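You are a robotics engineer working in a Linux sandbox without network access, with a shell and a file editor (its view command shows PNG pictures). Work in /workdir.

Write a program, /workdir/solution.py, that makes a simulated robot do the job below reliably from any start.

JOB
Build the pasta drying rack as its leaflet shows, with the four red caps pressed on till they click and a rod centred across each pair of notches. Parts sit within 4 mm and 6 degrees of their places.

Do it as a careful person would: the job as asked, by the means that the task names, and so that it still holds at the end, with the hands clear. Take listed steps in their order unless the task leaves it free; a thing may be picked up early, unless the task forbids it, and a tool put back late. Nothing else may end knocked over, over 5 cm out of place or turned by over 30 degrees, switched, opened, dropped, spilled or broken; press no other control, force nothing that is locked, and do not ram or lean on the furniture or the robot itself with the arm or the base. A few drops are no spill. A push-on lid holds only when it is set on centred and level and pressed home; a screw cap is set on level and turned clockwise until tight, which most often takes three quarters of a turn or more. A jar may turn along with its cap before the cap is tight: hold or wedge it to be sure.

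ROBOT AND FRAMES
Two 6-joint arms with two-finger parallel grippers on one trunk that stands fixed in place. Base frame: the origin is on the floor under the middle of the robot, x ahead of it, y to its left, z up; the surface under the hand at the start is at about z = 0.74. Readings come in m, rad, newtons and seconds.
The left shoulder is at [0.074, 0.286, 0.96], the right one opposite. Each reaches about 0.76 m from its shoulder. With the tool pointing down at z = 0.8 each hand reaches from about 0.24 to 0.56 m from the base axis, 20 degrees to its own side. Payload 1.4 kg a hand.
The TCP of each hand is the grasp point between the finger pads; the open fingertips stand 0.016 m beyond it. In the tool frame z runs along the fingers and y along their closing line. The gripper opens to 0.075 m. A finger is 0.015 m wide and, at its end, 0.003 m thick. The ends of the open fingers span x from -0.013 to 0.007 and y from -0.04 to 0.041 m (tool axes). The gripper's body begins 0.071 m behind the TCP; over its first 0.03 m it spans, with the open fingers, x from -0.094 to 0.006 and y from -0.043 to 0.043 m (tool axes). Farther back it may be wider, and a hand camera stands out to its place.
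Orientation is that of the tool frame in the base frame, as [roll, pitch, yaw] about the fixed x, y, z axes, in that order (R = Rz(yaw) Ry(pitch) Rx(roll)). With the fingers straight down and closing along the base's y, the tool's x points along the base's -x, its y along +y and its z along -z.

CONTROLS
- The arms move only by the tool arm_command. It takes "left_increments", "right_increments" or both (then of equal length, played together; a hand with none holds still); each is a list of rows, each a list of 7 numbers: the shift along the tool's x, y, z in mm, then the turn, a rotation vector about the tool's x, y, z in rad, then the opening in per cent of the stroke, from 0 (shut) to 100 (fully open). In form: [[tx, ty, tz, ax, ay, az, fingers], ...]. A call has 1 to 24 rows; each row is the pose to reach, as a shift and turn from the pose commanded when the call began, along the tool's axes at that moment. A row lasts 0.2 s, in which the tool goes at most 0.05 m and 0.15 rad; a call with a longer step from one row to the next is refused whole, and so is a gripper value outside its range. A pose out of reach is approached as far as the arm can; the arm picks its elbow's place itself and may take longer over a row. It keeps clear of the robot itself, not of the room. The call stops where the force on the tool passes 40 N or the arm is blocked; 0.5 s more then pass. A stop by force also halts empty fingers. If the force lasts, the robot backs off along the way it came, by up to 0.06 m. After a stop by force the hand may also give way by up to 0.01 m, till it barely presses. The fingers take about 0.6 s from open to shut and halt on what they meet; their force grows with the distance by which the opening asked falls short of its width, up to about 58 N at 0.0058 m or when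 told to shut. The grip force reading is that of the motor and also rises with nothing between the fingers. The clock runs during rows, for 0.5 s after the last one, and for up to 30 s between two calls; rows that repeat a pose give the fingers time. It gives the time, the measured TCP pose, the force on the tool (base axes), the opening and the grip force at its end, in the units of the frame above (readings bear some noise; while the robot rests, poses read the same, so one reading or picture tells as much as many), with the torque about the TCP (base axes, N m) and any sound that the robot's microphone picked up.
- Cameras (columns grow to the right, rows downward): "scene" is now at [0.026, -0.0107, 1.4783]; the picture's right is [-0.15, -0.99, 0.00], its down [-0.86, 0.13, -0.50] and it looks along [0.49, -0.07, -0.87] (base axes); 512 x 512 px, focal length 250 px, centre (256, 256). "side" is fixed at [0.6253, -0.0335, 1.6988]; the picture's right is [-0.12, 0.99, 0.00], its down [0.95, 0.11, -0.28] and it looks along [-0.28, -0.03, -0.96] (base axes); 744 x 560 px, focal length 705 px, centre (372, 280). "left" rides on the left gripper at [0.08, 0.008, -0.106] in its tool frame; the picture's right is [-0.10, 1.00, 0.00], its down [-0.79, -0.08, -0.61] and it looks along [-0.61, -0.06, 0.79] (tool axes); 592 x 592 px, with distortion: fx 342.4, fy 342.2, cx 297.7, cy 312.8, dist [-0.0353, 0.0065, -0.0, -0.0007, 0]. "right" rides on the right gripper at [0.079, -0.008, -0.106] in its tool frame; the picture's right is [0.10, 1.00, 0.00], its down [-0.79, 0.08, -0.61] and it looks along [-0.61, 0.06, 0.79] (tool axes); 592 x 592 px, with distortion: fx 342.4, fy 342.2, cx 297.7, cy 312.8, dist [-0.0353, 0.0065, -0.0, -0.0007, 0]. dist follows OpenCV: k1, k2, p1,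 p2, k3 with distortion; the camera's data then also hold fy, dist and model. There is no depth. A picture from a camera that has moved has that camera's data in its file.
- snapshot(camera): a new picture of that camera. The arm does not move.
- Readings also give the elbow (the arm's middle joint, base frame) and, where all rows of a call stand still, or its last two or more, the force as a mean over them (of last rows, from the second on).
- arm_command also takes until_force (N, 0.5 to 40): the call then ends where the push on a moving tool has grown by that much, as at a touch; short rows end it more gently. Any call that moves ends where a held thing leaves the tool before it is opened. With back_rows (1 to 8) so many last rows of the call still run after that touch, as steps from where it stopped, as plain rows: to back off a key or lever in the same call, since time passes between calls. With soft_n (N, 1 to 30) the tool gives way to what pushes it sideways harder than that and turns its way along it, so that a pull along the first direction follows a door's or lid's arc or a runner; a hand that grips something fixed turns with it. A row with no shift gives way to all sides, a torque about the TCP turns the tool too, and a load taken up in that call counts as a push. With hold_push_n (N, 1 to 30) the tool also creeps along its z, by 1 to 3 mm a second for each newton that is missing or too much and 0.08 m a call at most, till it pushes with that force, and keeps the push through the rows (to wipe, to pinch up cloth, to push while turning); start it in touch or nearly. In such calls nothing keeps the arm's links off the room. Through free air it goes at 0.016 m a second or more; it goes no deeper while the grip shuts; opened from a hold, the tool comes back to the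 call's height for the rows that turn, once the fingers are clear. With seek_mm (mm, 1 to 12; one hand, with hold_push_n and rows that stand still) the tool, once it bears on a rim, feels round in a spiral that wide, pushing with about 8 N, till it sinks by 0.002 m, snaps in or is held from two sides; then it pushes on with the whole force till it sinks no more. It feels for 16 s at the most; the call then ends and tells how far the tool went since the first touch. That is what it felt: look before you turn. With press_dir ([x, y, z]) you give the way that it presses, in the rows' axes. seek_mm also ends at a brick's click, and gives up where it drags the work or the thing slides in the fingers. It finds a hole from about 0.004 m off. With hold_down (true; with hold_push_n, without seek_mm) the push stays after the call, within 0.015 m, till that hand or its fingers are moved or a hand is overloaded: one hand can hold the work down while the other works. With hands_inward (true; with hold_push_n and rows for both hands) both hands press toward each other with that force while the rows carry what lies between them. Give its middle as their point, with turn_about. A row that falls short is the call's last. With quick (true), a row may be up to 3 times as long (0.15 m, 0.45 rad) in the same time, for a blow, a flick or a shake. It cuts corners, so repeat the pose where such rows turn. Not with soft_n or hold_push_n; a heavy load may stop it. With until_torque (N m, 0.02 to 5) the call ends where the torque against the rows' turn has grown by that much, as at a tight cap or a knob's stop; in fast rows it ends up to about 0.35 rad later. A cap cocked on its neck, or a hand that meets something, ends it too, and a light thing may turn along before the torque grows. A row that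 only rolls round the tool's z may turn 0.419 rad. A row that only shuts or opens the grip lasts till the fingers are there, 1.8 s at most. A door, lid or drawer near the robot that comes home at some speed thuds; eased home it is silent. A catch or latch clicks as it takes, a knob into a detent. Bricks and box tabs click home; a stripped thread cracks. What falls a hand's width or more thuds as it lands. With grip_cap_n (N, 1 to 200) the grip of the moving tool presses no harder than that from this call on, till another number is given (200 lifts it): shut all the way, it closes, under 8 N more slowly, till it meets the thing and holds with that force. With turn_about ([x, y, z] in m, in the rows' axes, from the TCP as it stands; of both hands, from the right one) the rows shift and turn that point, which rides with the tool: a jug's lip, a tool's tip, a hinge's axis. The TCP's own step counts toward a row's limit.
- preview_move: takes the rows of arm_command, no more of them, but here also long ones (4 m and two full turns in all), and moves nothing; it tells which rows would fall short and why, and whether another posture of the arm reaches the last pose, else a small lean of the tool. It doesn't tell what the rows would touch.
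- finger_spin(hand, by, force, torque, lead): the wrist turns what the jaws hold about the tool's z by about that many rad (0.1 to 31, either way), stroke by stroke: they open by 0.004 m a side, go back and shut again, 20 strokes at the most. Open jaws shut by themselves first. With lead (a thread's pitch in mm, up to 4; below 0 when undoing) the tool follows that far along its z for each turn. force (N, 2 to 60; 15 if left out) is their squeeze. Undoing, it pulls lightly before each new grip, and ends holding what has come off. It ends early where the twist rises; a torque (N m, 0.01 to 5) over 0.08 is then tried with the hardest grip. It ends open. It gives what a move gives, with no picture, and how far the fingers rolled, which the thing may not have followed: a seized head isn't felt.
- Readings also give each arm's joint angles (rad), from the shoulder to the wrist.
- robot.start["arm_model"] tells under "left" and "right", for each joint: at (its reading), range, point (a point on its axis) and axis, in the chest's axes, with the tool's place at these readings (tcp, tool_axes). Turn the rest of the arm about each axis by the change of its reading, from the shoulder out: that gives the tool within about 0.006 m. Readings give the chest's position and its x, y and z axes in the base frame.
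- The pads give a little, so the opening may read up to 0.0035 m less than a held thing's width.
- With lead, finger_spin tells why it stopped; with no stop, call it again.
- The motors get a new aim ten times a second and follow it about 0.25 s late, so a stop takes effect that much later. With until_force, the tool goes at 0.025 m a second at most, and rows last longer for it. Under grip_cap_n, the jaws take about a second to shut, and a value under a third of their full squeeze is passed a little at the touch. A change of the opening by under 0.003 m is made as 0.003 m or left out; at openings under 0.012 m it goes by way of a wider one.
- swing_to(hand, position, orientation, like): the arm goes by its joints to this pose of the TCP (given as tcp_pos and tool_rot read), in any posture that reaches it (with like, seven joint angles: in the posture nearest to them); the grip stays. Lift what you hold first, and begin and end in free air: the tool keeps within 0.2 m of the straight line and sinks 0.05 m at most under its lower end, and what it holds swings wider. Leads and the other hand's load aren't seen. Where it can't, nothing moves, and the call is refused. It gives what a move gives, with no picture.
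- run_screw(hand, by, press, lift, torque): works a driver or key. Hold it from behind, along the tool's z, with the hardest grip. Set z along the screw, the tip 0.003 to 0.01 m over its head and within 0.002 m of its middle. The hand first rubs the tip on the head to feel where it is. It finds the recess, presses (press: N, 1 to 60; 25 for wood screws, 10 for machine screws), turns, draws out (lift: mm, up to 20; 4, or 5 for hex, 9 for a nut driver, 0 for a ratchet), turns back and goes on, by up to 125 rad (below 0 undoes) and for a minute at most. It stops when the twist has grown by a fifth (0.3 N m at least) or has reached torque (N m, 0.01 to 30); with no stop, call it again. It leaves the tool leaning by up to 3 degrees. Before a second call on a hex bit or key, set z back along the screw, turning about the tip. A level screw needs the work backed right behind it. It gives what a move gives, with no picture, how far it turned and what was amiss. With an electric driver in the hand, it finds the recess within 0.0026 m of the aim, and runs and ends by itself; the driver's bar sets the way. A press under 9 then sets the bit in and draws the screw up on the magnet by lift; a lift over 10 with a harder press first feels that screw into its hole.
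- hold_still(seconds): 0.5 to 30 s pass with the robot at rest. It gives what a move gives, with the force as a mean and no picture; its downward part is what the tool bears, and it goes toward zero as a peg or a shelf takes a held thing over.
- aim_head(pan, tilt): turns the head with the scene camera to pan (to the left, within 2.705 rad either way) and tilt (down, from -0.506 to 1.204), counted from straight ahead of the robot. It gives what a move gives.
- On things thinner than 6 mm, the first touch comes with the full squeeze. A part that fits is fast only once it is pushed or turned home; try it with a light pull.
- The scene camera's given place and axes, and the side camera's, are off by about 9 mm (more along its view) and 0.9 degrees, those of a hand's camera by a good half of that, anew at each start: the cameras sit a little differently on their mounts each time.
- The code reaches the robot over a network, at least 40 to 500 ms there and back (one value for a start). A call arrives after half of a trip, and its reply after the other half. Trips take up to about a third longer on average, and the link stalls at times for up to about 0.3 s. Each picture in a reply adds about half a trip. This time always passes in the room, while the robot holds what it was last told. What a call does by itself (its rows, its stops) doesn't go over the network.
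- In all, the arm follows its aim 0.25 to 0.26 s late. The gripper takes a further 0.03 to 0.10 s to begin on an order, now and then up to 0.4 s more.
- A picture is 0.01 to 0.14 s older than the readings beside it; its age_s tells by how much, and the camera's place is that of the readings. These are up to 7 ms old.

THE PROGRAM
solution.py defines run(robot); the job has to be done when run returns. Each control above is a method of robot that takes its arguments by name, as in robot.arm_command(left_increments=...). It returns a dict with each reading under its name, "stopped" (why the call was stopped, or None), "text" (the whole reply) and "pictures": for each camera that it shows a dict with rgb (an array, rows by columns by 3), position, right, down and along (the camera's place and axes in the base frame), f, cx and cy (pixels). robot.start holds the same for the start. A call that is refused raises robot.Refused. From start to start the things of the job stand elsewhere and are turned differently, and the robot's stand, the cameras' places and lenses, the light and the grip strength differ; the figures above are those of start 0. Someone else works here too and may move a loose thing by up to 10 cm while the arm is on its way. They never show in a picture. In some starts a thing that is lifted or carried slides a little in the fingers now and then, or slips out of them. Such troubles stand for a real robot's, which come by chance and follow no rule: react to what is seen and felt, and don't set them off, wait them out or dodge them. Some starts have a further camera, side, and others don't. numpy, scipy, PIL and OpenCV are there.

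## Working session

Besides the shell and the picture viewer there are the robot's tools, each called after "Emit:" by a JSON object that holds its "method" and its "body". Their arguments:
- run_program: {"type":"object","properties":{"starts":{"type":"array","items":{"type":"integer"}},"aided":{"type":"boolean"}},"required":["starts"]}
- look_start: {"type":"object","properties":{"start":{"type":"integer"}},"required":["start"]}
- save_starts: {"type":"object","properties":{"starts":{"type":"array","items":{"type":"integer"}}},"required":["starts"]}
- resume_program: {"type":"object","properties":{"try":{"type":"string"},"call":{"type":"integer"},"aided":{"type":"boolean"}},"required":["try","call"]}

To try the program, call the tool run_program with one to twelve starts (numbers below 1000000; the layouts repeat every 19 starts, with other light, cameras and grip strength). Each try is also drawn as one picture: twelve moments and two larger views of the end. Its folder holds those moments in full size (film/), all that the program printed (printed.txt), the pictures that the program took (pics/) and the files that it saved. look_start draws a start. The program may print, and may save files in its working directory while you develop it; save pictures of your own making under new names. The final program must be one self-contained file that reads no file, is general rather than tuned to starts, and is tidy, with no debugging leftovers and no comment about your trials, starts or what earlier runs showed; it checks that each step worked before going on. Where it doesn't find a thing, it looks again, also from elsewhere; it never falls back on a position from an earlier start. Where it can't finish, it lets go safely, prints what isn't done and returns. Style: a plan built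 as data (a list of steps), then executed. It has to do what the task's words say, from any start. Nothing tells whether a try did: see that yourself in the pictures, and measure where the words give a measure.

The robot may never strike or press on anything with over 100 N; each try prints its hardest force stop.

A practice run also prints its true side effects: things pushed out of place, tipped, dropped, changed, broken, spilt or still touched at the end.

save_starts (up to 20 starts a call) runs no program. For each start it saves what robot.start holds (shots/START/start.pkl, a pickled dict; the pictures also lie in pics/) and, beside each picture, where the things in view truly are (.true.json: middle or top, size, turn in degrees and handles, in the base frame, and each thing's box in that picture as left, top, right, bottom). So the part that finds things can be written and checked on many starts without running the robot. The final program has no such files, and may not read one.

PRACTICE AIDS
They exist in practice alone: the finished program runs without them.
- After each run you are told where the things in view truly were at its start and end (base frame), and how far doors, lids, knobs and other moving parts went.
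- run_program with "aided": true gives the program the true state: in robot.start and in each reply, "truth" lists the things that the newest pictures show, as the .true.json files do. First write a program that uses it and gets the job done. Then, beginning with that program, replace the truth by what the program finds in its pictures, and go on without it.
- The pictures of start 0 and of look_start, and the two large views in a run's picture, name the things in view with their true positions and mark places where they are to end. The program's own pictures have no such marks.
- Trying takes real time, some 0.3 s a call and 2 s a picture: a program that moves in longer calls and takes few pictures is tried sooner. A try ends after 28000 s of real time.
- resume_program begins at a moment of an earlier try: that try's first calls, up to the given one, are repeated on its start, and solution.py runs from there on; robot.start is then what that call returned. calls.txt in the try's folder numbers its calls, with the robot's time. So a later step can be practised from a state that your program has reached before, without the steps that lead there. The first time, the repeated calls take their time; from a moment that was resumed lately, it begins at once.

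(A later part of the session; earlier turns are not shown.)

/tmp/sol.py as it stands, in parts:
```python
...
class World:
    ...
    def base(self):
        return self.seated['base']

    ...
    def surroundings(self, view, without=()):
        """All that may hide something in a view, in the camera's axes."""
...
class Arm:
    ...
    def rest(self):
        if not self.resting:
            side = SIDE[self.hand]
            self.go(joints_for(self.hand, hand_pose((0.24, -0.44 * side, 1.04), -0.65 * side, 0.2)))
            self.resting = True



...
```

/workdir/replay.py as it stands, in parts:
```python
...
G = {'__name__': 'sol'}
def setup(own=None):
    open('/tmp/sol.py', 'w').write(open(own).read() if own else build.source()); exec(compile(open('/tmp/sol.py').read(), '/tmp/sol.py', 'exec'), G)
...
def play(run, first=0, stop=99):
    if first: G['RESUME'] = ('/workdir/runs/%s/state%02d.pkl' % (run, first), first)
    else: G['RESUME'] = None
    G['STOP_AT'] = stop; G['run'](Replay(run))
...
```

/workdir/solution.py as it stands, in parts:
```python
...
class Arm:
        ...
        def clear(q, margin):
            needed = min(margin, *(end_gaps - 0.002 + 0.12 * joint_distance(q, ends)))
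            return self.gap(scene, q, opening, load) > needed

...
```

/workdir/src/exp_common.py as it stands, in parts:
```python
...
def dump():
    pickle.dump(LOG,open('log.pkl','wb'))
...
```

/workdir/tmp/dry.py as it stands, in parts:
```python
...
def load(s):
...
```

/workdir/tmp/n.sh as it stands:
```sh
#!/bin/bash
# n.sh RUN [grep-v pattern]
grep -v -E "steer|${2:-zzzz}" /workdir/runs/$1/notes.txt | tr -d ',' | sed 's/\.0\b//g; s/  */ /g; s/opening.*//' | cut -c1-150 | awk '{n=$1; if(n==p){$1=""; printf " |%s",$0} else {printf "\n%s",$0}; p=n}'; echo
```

View /workdir/tmp/m.png

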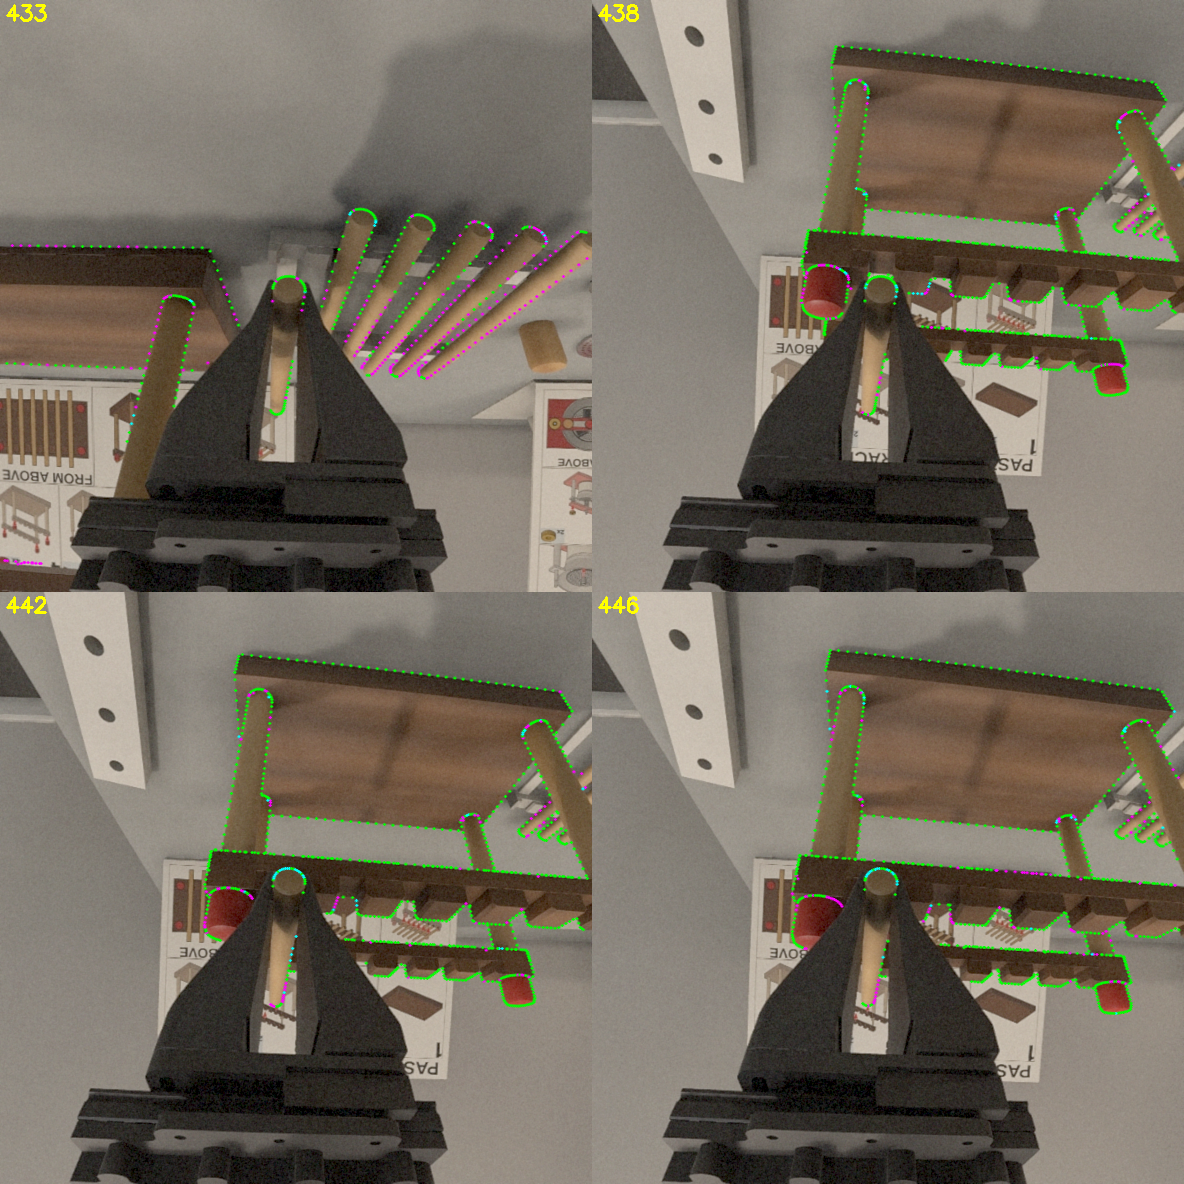

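```bash
cd /workdir; export OMP_NUM_THREADS=1 OPENBLAS_NUM_THREADS=1; cat tmp/fin.py; for s in 7 10 11 13 14 15 16; do python3 tmp/fin.py 027_start$s | cut -c1-420;  grep "check rod" runs/027_start$s/notes.txt | sed -E 's/.*rod (.) ([0-9.]+) \[\[([^,]*),.*/\1: \3 (\2)/' | tr '\n' ' '; echo;  grep -A1 " left " runs/027_start$s/notes.txt | grep -B1 "truth rod" | sed -E 's/.*left \[\[([^,]*),.*/left \1/; s/.*truth rod\[([^,]*),.*/err \1;/' | grep -v '^--' | tr '\n' ' '; echo; done
```

```text
"""fin.py RUN... : the last true places of the rack's parts, in the base's axes (aided runs)"""
import sys,pickle,glob,numpy as np
for pat in sys.argv[1:]:
  for d in sorted(glob.glob('/workdir/runs/%s*'%pat)):
    L=pickle.load(open(d+'/log.pkl','rb')); T=[r['truth'] for n,a,r in L if r.get('truth')]
    if not T: continue
    T=T[-1]; b=[t for t in T if t['name']=='rack base']
    if not b: print(d,'no base'); continue
    b=b[0]; y=np.radians((b['yaw']+180)%180-90); R=np.array([[np.cos(y),np.sin(y)],[-np.sin(y),np.cos(y)]])
    print(d.split('/')[-1],*['%s%s'%(t['name'].split()[1],np.r_[R@(np.array(t['centre'][:2])-b['centre'][:2])*1000,t['centre'][2]*1000].round().astype(int).tolist()) for t in T if t is not b])
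027_start7 post[52, 110, 849] post[53, -109, 849] post[-53, 110, 849] post[-51, -110, 849] rail[52, 0, 929] rail[-52, 0, 929] rod[-1, 17, 935] rod[0, 49, 935] rod[-1, 82, 935] rod[-1, -49, 935] rod[0, -82, 935] rod[-2, -17, 935] cap[-52, 110, 951] cap[-51, -110, 951] cap[53, -109, 951]
1: -0.8 (0.7647) 2: -0.5 (0.7517) 3: -2.1 (0.8815) 4: -0.6 (0.8037) 5: 0.8 (0.7622) 6: 0.5 (0.7531) 
left -0.2 err -0.2; left -0.5 err 0.4; left -1.5 err 0.2; left -0.9 err -0.6; left 0.8 err 0.5; left -0.2 err 0.5; 
027_start10 post[53, 109, 849] post[51, -111, 849] post[-51, 110, 849] post[-53, -110, 849] rail[51, -1, 929] rail[-52, 0, 929] rod[-1, 16, 935] rod[0, -17, 935] rod[-2, -84, 935] rod[-2, -49, 935] rod[0, 50, 935] rod[0, 82, 935] cap[53, 109, 951] cap[-51, 111, 951] cap[-53, -110, 951]
1: -0.6 (0.6916) 2: -1.3 (0.686) 3: -0.1 (0.7398) 4: -0.4 (0.6634) 5: 0.3 (0.7333) 6: -1.3 (0.6814) 
left -0.2 err 1.6; left -0.3 err 1.2; left -0.3 err 0.2; left -0.9 err -0.2; left -0.4 err -0.0; left -0.6 err -0.7; 
027_start11 post[52, 110, 850] post[53, -110, 849] post[-53, 109, 850] post[-51, -110, 849] rail[53, 0, 929] rail[-52, -1, 929] rod[-1, 82, 935] rod[1, 49, 935] rod[3, 16, 935] rod[4, -17, 935] rod[2, -50, 935] rod[2, -83, 935] cap[53, -110, 951] cap[-53, 109, 951] cap[52, 110, 951]
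1: 1.4 (0.6552) 2: 1.0 (0.6209) 3: 2.9 (0.619) 4: 2.4 (0.58) 5: 1.5 (0.6351) 6: -1.4 (0.5928) 
left 1.6 err -0.1; left -0.1 err -0.4; left 0.8 err 0.4; left 1.5 err 0.6; left -0.7 err 0.2; left -1.2 err -0.1; 
027_start13 post[53, 110, 849] post[52, -110, 849] post[-51, 110, 849] post[-52, -110, 849] rail[53, 1, 929] rail[-51, 0, 929] rod[0, 16, 935] rod[0, 49, 935] rod[0, 83, 935] rod[-1, -16, 935] rod[1, -49, 935] rod[0, -82, 935] cap[-52, -110, 951] cap[-51, 110, 951] cap[52, -110, 951]
1: -0.3 (0.7603) 2: 0.2 (0.6497) 3: -1.7 (0.7606) 4: -0.8 (0.729) 5: -0.2 (0.7134) 6: -0.7 (0.7463) 
left 0.4 err -0.1; left -0.0 err -0.1; left -1.3 err -0.1; left -1.4 err -0.5; left -0.9 err -0.6; left -0.0 err -0.2; 
027_start14 post[53, 110, 849] post[51, -110, 849] post[-51, 111, 849] post[-53, -109, 849] rail[52, 0, 929] rail[-53, 0, 929] rod[-1, -17, 935] rod[-1, -50, 935] rod[0, -82, 935] rod[0, 16, 935] rod[0, 49, 935] rod[-1, 82, 935] cap[53, 110, 951] cap[51, -110, 951] cap[-51, 111, 951]
1: 0.7 (0.7031) 2: -0.8 (0.6207) 3: -0.9 (0.5816) 4: 0.0 (0.6533) 5: 0.3 (0.6383) 6: -0.4 (0.6695) 
left -1.3 err 1.5; left -0.5 err 0.2; left -1.8 err -0.2; left -0.2 err -0.8; left -0.7 err -0.6; left -0.8 err -0.4; 
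027_start15 post[52, 110, 849] post[52, -110, 849] post[-52, 110, 849] post[-52, -110, 849] rail[52, 0, 929] rail[-52, 0, 929] rod[0, 17, 935] rod[0, 49, 935] rod[-1, 83, 935] rod[-2, -17, 935] rod[0, -49, 935] rod[0, -83, 935] cap[52, -110, 951] cap[52, 110, 951] cap[-52, 110, 951]
1: -0.1 (0.6929) 2: 1.0 (0.7476) 3: -1.4 (0.8288) 4: -0.1 (0.6977) 5: 0.0 (0.8108) 6: -0.7 (0.7638) 
left -0.2 err 0.0; left 0.1 err 0.3; left -1.1 err 0.9; left -0.2 err 0.1; left -0.1 err 0.4; left -0.2 err 0.4; 
027_start16 post[53, 109, 849] post[51, -111, 849] post[-51, 110, 849] post[-52, -110, 849] rail[52, -1, 929] rail[-51, 0, 929] rod[-1, 82, 935] rod[-1, 50, 935] rod[0, 16, 935] rod[0, -17, 935] rod[1, -49, 935] rod[1, -83, 935] cap[51, -111, 951] cap[-52, -110, 951] cap[53, 109, 951]
1: 0.6 (0.8061) 2: 0.1 (0.6505) 3: -0.0 (0.7016) 4: -1.8 (0.6364) 5: -0.7 (0.6765) 6: -0.2 (0.6641) 
left 0.5 err -0.1; left 0.6 err -0.5; left -0.6 err -0.2; left 0.2 err 0.2; left -1.4 err -0.2; left -0.6 err 0.0; 
```

```bash
cd /workdir; export OMP_NUM_THREADS=1 OPENBLAS_NUM_THREADS=1; bash tmp/n.sh 027_start11 "check" | awk -F'[][]' '$2>583 && $2<660' | cut -c1-200; OWN=1 python3 tmp/ov.py 027_start11 18 19 2 2 605:296,296,150 611:296,296,150 615:296,296,150 621:296,296,150 | tail -1
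```

```text
[584] rack oooooooooo.oXoo | load True [0.1 0 -0.1 0.4 2.2 0.6] | entered [[-0.8 0.1 1.7] [-0.8 -0 0.9]] | truth rod[0.2 -1.1 -0.7]
[587] rack ooooooooooooXooo | left [[-0.7 -0.3 0.4] [-0.7 -0.5 -0.4]] | truth rod[0.2 -0.5 -0] | ===== 18 fit the rod 6 clock 854.1 cpu 200.1 | choice left -0.80 [483.5 222.8 758] tilt 24 spin 0.00 en
[593] miss [[-0.1 0.2 5]]
[595] miss [[-1 0.3 -1.3]]
[598] at grasp [-0.4 0.3 -0.4]
[599] shut 10.6 [-1.2 0.4 -1.8]
[601] load True [3.6 0.6 3.6 -8 17 -41.5] 
[606] rack o..ooooooo.oooXo | load True [-0.3 -0.1 0.5 -1.2 4.1 2]
[608] rack o.oooooooo.ooooo | load True [-0.2 -0 0.3 0 3.3 1.3] | miss [[1.7 -0.9 13.5] [1.7 -0.8 14.1]]
[610] rack o.oooooooo.oooXo | load False [-0 0 -0 0 0 0] | miss [[1.9 -1.2 12.2] [1.9 -0.7 13.7]]
[612] rack o.oooooooo.ooooo | load True [-0.2 -0 0.2 -0.1 3.6 1] | miss [[2.4 -1.3 11.4] [2.4 -1 12.9]]
[614] rack o.oooooooo.oooXo | load True [-0.1 -0 0.1 0.8 0.4 -0.6] | miss [[3.3 -1.8 9.8] [3.3 -0.8 12.1]]
[616] rack o.oooooooo.oooXo | load True [0.1 0 -0.2 -0 0.8 1.2] | miss [[3 -1 6.9] [3 -0.4 8.8]]
[618] rack o.oooooooo.ooooo | load False [-0 0 -0 0 0 0] | miss [[2.4 -0.2 4] [2.4 0.2 5.3]]
[620] rack o.ooooo.oo.oooXo | load False [-0 0 -0 0 0 0] | miss [[1.4 1.1 0.6] [1.5 2.5 0.8]]
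[622] rack o.ooooo.oo.oooXo | load False [-0 0 -0 0 0 0] | miss [[1.4 1.1 -0.9] [1.5 2.7 0.1]]
[624] rack o.ooooo.oo.oooXo | load False [-0 0 -0 0 0 0] | miss [[0.9 1.6 -0.4] [1.1 3 0.2]]
[626] rack o.ooooo.oo.oooXo | load False [-0 0 -0 0 0 0] | miss [[1.2 2 -0.4] [1.3 2.9 0]]
[628] rack o.ooooo.oo.oooXo | load False [-0 0 -0 0 0 0] | miss [[0.9 1.9 0.1] [1 2.8 0.1]]
[630] rack o.ooooo.oo.oXoXo | load False [-0 0 -0 0 0 0] | miss [[0.5 2.3 0.1] [0.6 2.8 0.1]]
[632] rack o.ooooo.oo.oooXo | load False [-0 0 -0 0 0 0] | miss [[0.3 2.2 0.3] [0.3 2.7 0.3]]
[634] rack o.ooooo.oo.oooXo | load False [-0 0 -0 0 0 0] | miss [[0.4 1.6 -0.2] [0.5 2.1 0.1]]
[636] rack o.ooooo.oo.oooXo | load True [-1.2 -0.8 3.9 4.5 -105.5 5.1] | entered [[4.4 -0.7 5] [3.6 -1.3 17.3]] | truth rod[3.6 0.3 5.1]
[638] rack o..oooo.oo.oooXo | load True [1 0.4 -2.5 0.7 -14.9 2.7] | miss [[-4.9 -2.9 12.8] [-5.3 -7.4 13.9]]
[640] rack o..oooo.oo.ooXoo | load False [-0 0 -0 0 0 0] | miss [[0.8 -1.4 9.1] [0.8 -1.8 9]]
[642] rack ooooooo.oo.ooXoo | load False [0 0 -0 0 0 0] | miss [[3.2 -2.2 6] [3.2 -1.6 7.9]]
[644] rack o.ooooo.oo.ooooo | load True [-0.7 -0.1 0.3 1 -9.4 1.6] | miss [[1.9 2.1 2.4] [2 3 3.7]]
[646] rack o.ooooo.oo.ooooo | load True [1.5 0.2 -1.3 2.4 36.2 4.7] | miss [[-2.9 3.3 0.1] [-2.9 3.3 -4.1]]
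[648] rack o.ooooo.oo.ooooo | load True [0.2 0 -0.5 0.1 -6.1 -0.8] | miss [[-1.1 4 1.1] [-1.1 3.7 -0.4]]
[650] rack o.ooooo.oo.oooXo | load True [0 -0 0.2 4.3 18.8 3.8] | miss [[-1.1 2.6 -2.4] [-1.1 2.5 -5.3]]
[652] rack o.ooooo.oo.ooooo | load False [-0 0 -0 0 0 0] | miss [[-1.2 0.1 2.2] [-1.2 0.4 1.3]]
[654] rack o.ooooo.oo.oooXo | load True [0.1 0 -0.2 0.7 3.3 0.9] | entered [[3.9 -0.5 9.7] [4 1.5 11.7]] | truth rod[1.7 1.1 5.7]
[656] rack o.ooooo.oo.ooooo | load False [0 0 -0 0 0 0] | miss [[0.1 -1.6 9.4] [-0.1 -3.8 9.4]]
[658] rack o.ooooo.oo.ooooo | load True [-0 -0 0.1 -0.1 0.8 0.5] | miss [[-1.3 0.3 1.1] [-1.3 0.3 0.2]]Traceback (most recent call last):
  File "/workdir/tmp/ov.py", line 17, in <module>
    a=[out[n] for n in want if n in out]; S=max(i.shape[0] for i in a); a=[cv2.resize(i,(S,S)) for i in a]; a+=[0*a[0]]*(-len(a)%cols)
                                            ~~~^^^^^^^^^^^^^^^^^^^^^^^
ValueError: max() iterable argument is empty
```

View /workdir/tmp/m.png

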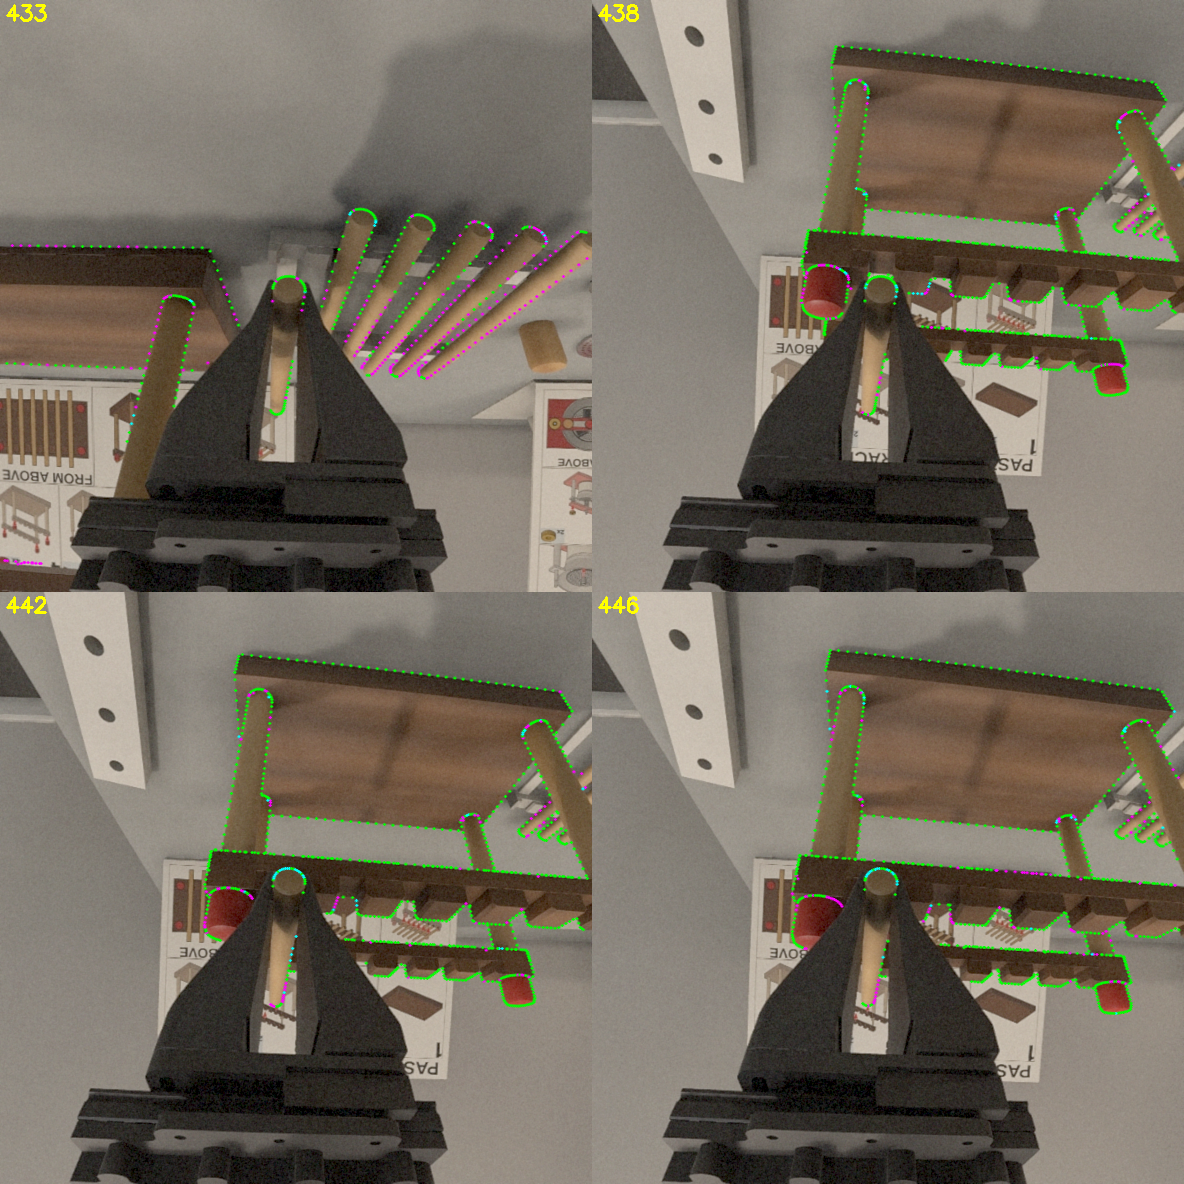

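```bash
cd /workdir; export OMP_NUM_THREADS=1 OPENBLAS_NUM_THREADS=1; OWN=1 python3 tmp/ov.py 027_start11 18 19 2 2 601:296,316,150 612:296,316,150 620:296,316,150 636:296,316,150 | tail -1; python3 tmp/t10.py 027_start11 18 611 615 | grep -v read | cut -c1-200; python3 - <<'EOF'
import pickle
L=pickle.load(open('/workdir/runs/027_start11/log.pkl','rb'))
for k in range(605,637,2): r=L[k][2]; print(k,r['left_tcp_pos'],r['left_force'],r['left_torque'],[l for l in r['text'].splitlines() if not l.startswith(('left_','right_','clock','chest','head','left joints'))])
EOF
```

```text
   true finger [(np.float64(17.7), 'RAIL', [422.9, -82.5, 918.4]), (np.float64(25.8), 'ROD', [477.7, -36.8, 935.6]), (np.float64(29.4), 'CAP', [429.2, 27.3, 940.9])]
   true finger [(np.float64(17.8), 'RAIL', [422.9, -82.5, 918.4]), (np.float64(19.1), 'CAP', [429.2, 27.3, 940.9]), (np.float64(28.6), 'POST', [428.4, 27.7, 768.6])]
   true PALM []
   true CAMERA []
   true WRIST []
   true LOWER_ARM []
   true finger [(np.float64(15.0), 'RAIL', [423.3, -82.9, 918.5]), (np.float64(23.5), 'ROD', [478.7, -37.6, 935.7]), (np.float64(27.1), 'CAP', [429.5, 26.8, 940.9])]
   true finger [(np.float64(15.1), 'RAIL', [423.3, -82.9, 918.5]), (np.float64(16.6), 'CAP', [429.5, 26.8, 940.9]), (np.float64(25.5), 'POST', [428.4, 27.1, 768.7])]
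   true PALM []
   true CAMERA []
   true WRIST []
   true LOWER_ARM []
605 [0.3995, 0.0072, 0.9885] [0.2, 1.1, 0.1] [-0.01, 0.01, -0.05] []
607 [0.3982, 0.0054, 0.977] [4.5, -4.0, 3.7] [-0.01, 0.01, 0.03] []
609 [0.3987, 0.005, 0.9746] [0.4, -0.2, -0.3] [-0.03, -0.06, -0.01] []
611 [0.3987, 0.0049, 0.9738] [0.6, 0.7, 2.1] [0.01, -0.08, 0.01] []
613 [0.3999, 0.0044, 0.9721] [1.1, -1.0, 3.7] [-0.05, -0.23, 0.02] []
615 [0.3994, 0.0051, 0.9689] [-0.4, 0.4, 3.2] [-0.08, -0.33, 0.03] []
617 [0.3988, 0.0059, 0.9659] [-2.5, 2.3, 1.5] [-0.1, -0.33, 0.08] []
619 [0.3969, 0.0075, 0.9629] [-0.3, 0.9, 2.7] [-0.04, -0.27, 0.12] []
621 [0.3969, 0.0066, 0.9622] [2.4, -1.9, 2.1] [0.03, -0.16, 0.2] []
623 [0.3955, 0.0074, 0.9628] [2.9, -4.5, 3.7] [0.02, -0.22, 0.26] []
625 [0.396, 0.0079, 0.9626] [-0.3, 1.6, 0.2] [0.06, -0.19, 0.2] []
627 [0.3962, 0.0079, 0.9631] [2.1, -0.5, 2.0] [0.02, -0.16, 0.25] []
629 [0.3957, 0.0083, 0.9631] [2.6, 0.2, 1.2] [0.08, -0.16, 0.24] []
631 [0.3949, 0.0079, 0.9632] [2.9, -0.4, 1.6] [0.05, -0.17, 0.28] []
633 [0.3951, 0.0071, 0.9623] [-1.0, 3.8, 0.5] [-0.06, -0.18, 0.29] []
635 [0.3959, 0.0058, 0.9521] [3.2, -0.4, 4.8] [-0.01, -0.24, 0.33] []
```

View /workdir/tmp/m.png

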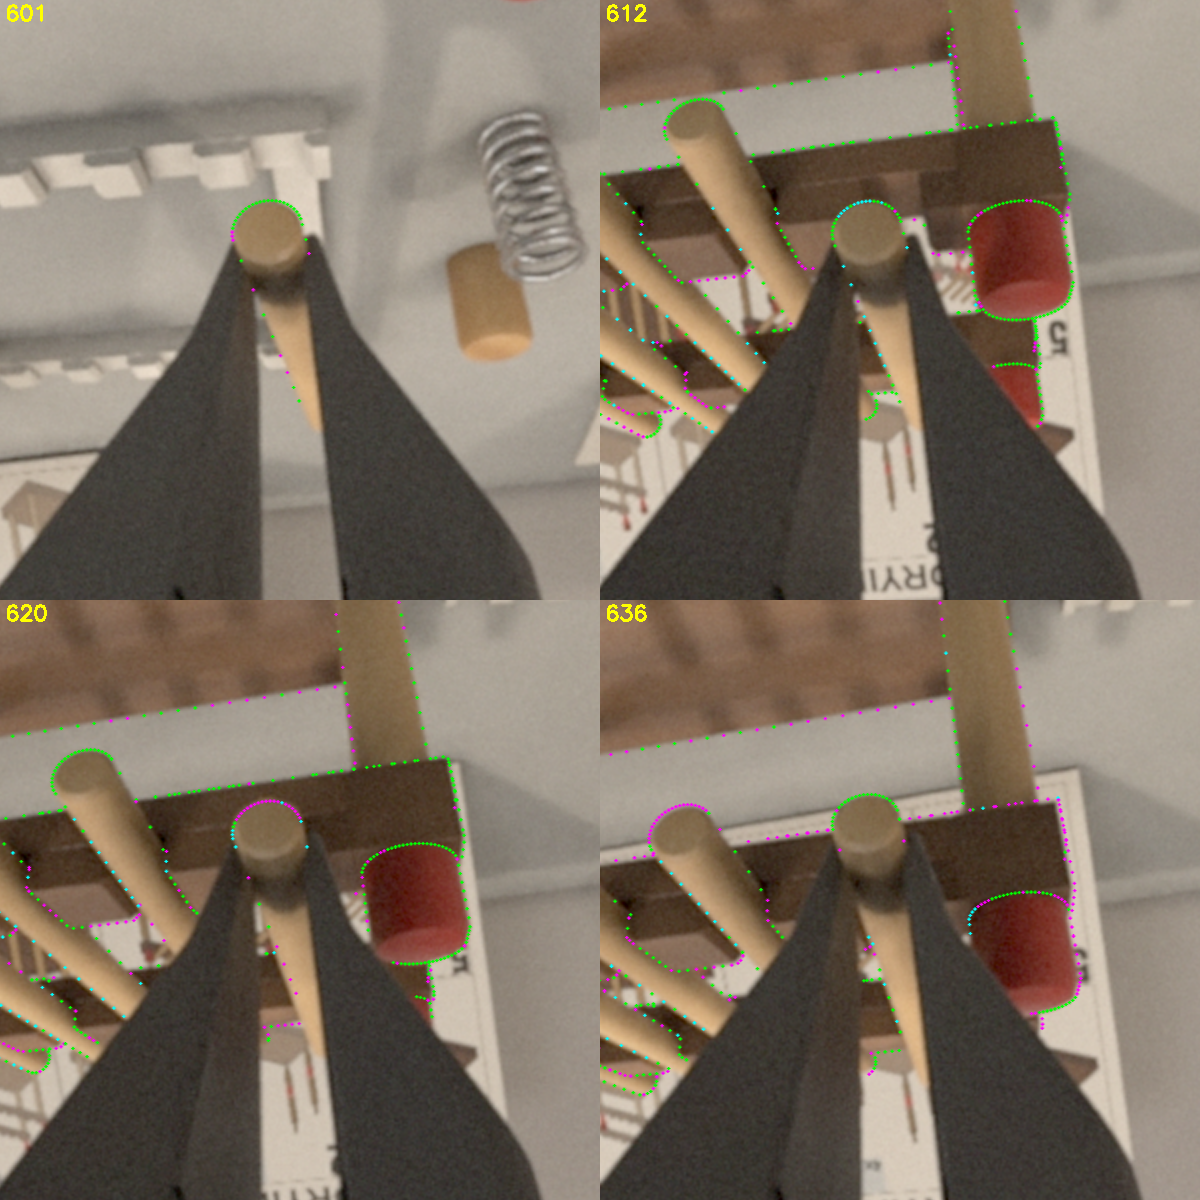

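```bash
cd /workdir; export OMP_NUM_THREADS=1 OPENBLAS_NUM_THREADS=1; cat > tmp/t14.py <<'EOF'
"""t14.py RUN : how the loads sit in the fingers (own code): y offset at the pads (mm) and skew of the axis (mrad), first at closing, then after lift, then before letting go"""
import sys; sys.path.insert(0,'/workdir'); import replay, numpy as np
run=sys.argv[1]; replay.setup('/workdir/runs/%s/solution.py'%run); G=replay.G; G['note']=lambda *a:None
OUT={}; cur=[]
def sk(part):
    L=part.local
    if part.kind.name=='rail':
        ax=L[:3,1]*np.sign(L[1,1]); return '%.1f/%d,%d'%(1000*G['carry'](L,[0,0,0.017])[1],1000*ax[0],1000*ax[2])
    ax=L[:3,2]; p=L[:3,3]+ax*((G['PADS']-L[:3,3])@ax); return '%.1f/%d'%(1000*p[1],1000*ax[1])
sl=G['see_load']
def f(arm,view):
    if not cur: cur.append(sk(arm.load))
    r=sl(arm,view); cur.append(sk(arm.load)); return r
G['see_load']=f
lg=G['let_go']
def g(arm):
    if cur: OUT.setdefault(arm.load.kind.name,[]).append(arm.hand[0]+':'+' '.join([cur[0],cur[1],cur[-1]]))
    cur.clear(); lg(arm)
G['let_go']=g
replay.play(run,3,19)
for k,v in OUT.items(): print(run[4:],k,' | '.join(v))
EOF
printf '%s\n' 027_start11 027_start15 027_start13 027_start7 | xargs -P2 -n1 python3 tmp/t14.py | grep start
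```

```text
start15 post r:0.1/1 0.4/3 0.4/2 | r:0.8/0 0.3/-1 0.4/-1 | r:0.3/7 0.3/5 0.5/3 | r:1.1/1 0.3/-3 0.4/-1
start15 rail r:0.5/1,1 0.4/1,0 0.2/0,0 | r:-0.2/-1,-2 0.2/-1,-2 0.2/-1,-2
start15 cap r:-0.3/3 0.4/6 0.4/0 | r:-0.1/-3 0.5/6 0.5/7 | r:-0.0/9 0.3/-2 0.4/-1 | r:0.0/0 0.4/3 0.4/0
start15 rod r:-1.0/2 0.3/-3 0.3/2 | r:-1.0/-2 -0.1/-13 0.3/9 | r:-1.3/2 0.4/8 0.3/6 | l:0.0/-2 -0.2/0 -0.1/0 | l:-0.0/-5 -0.1/0 -0.1/0 | l:-2.1/0 -0.0/-3 -0.1/-4
start11 post r:0.1/-2 -0.1/-2 -0.1/-1 | r:1.0/0 -0.1/-6 -0.1/-3 | r:0.8/2 -0.1/-3 -0.0/0 | r:0.1/9 -0.0/8 -0.1/7
start11 rail r:-0.6/0,0 0.1/0,0 -0.1/1,0 | r:-0.8/-2,0 -0.1/0,0 -0.1/3,0 | r:0.7/1,0 -0.0/0,0 -0.1/1,1
start11 cap l:1.2/2 -0.4/0 -0.4/15 | r:0.7/-6 -0.2/-7 -0.1/-3 | r:-1.4/1 -0.0/-2 -0.0/-2 | r:-0.6/0 -0.3/-5 -0.2/-1
start11 rod r:2.7/3 -0.2/8 -0.2/2 | r:1.4/5 -0.2/7 -0.2/6 | r:2.3/-2 -0.2/5 -0.2/3 | l:0.6/3 -0.1/4 -0.1/2 | l:-1.0/-2 -0.2/-2 -0.2/-4 | l:-0.2/2 0.4/43 -0.1/10
start13 post r:0.1/-4 0.2/-3 0.2/-1 | r:0.5/0 0.2/-3 0.2/-2 | r:0.8/2 0.2/-1 0.3/0 | r:0.3/0 0.3/0 0.3/0
start13 rail r:0.7/-2,-3 0.4/-3,-2 0.2/-1,-3 | r:0.3/1,1 0.2/0,2 0.2/1,2 | r:0.6/-4,-1 0.2/-4,-1 0.1/-5,-3
start13 cap l:-0.4/2 -0.4/-8 -0.4/-4 | r:-0.1/2 0.2/7 0.3/10 | r:-0.0/-2 0.1/-4 0.1/-8 | r:0.8/1 0.1/-6 0.1/-1
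start13 rod r:0.3/-1 0.1/-2 0.1/0 | r:0.2/5 0.1/6 0.2/8 | r:-2.4/-2 1.4/-11 0.3/6 | l:0.0/-1 -0.2/-1 -0.2/0 | l:-0.1/0 -0.1/3 -0.1/0 | l:-0.5/1 -0.1/-2 -0.1/-1
start7 post r:-0.2/2 0.2/1 0.2/1 | r:0.7/0 0.2/-3 0.2/-1 | r:0.1/2 0.1/0 0.1/0 | r:-1.1/0 0.1/4 0.1/2
start7 rail r:0.8/-2,-4 0.1/1,-7 0.1/2,-7 | r:-0.3/0,-6 0.1/2,-6 0.2/3,-4
start7 cap r:0.2/7 0.1/-1 0.2/-4 | r:0.0/1 0.2/-2 0.2/-1 | r:-0.6/0 0.2/0 0.2/-2 | r:0.4/15 0.2/17 0.2/15
start7 rod r:-2.1/4 0.0/3 0.1/4 | r:-0.5/0 -0.1/3 -0.0/5 | r:-0.0/0 0.1/1 0.4/6 | l:-1.5/0 -0.4/0 -0.4/-2 | l:-0.3/4 -0.3/2 -0.3/-1 | l:-0.5/-1 -0.4/0 -0.3/-2
```

```bash
cd /workdir; export OMP_NUM_THREADS=1 OPENBLAS_NUM_THREADS=1; cat > tmp/c1.py <<'EOF'
"""c1.py RUN : collects the pictures of held parts with their surroundings and the truth, from a run's own code"""
import sys,pickle; sys.path.insert(0,'/workdir'); import replay, numpy as np, os
run=sys.argv[1]; replay.setup('/workdir/runs/%s/solution.py'%run); G=replay.G; G['note']=lambda *a:None
names={id(v):k for k,v in G.items() if isinstance(v,G['Shape'])}; names.update({id(G['FINGERS'][s]):s for s in (-1,1)})
OUT=[]; cur=[]
sl=G['see_load']
def f(arm,view):
    W,p=arm.world,arm.load; before=p.local; idx=p.index; cov=W.belief.cov[np.ix_(idx,idx)].copy()
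    sur=[(names[id(s)],po) for s,po in W.surroundings(view,[p]) if id(s) in names]
    r=sl(arm,view); T=G['Recorder'].current.truth; T=T['things'] if isinstance(T,dict) else T
    tb=[x for x in T or [] if x['name']=='rack base']; truth=None
    if tb:
        M=G['shift'](*tb[0]['centre'][:2])@G['turn'](2,np.radians((tb[0]['yaw']+180)%180-90))@G['BASES'].rest@G['inverse'](W.base.pose)
        c=G['carry'](M@p.pose,[0,0,{'post':0.081,'rod':0,'rail':0.011,'cap':0.0105}[p.kind.name]]); t=min(T,key=lambda x:np.linalg.norm(c-x['centre']))
        if np.linalg.norm(c-t['centre'])<0.018 and p.kind.name in t['name'].split()[-1]: truth=G['carry'](G['inverse'](M),t['centre'])
    cur.append(dict(n=G['Recorder'].current.count,kind=p.kind.name,hand=arm.hand,picture=view.picture,cast=arm.cast,mount=arm.mount.local,tool=arm.pose,opening=arm.opening,sur=sur,before=before,cov=cov,after=p.local,seen=r,truth=truth))
    return r
G['see_load']=f
lg=G['let_go']
def g(arm):
    if cur: OUT.append(list(cur))
    cur.clear(); lg(arm)
G['let_go']=g
replay.play(run,1,19)
os.makedirs('/tmp/loads',exist_ok=True); pickle.dump(OUT,open('/tmp/loads/%s.pkl'%run,'wb')); print(run,len(OUT))
EOF
sed -i 's#^def setup(own=None):#def setup(own=None):\n    import os; F = "/tmp/sol%d.py" % os.getpid()#; s#open(./tmp/sol.py., .w.).write#open(F, "w").write#; s#exec(compile(open(./tmp/sol.py.).read(), ./tmp/sol.py., .exec.), G)#exec(compile(open(F).read(), F, "exec"), G)#' replay.py; sed -n 5,8p replay.py; printf '%s\n' 027_start11 027_start15 027_start13 027_start7 027_start14 | timeout 570 xargs -P2 -n1 python3 tmp/c1.py | grep start
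```

```text
def setup(own=None):
    import os; F = "/tmp/sol%d.py" % os.getpid()
    open(F, "w").write(open(own).read() if own else build.source()); exec(compile(open(F).read(), F, "exec"), G)
class Replay:
027_start15 17
027_start11 17
027_start13 17
027_start7 18
027_start14 17
```

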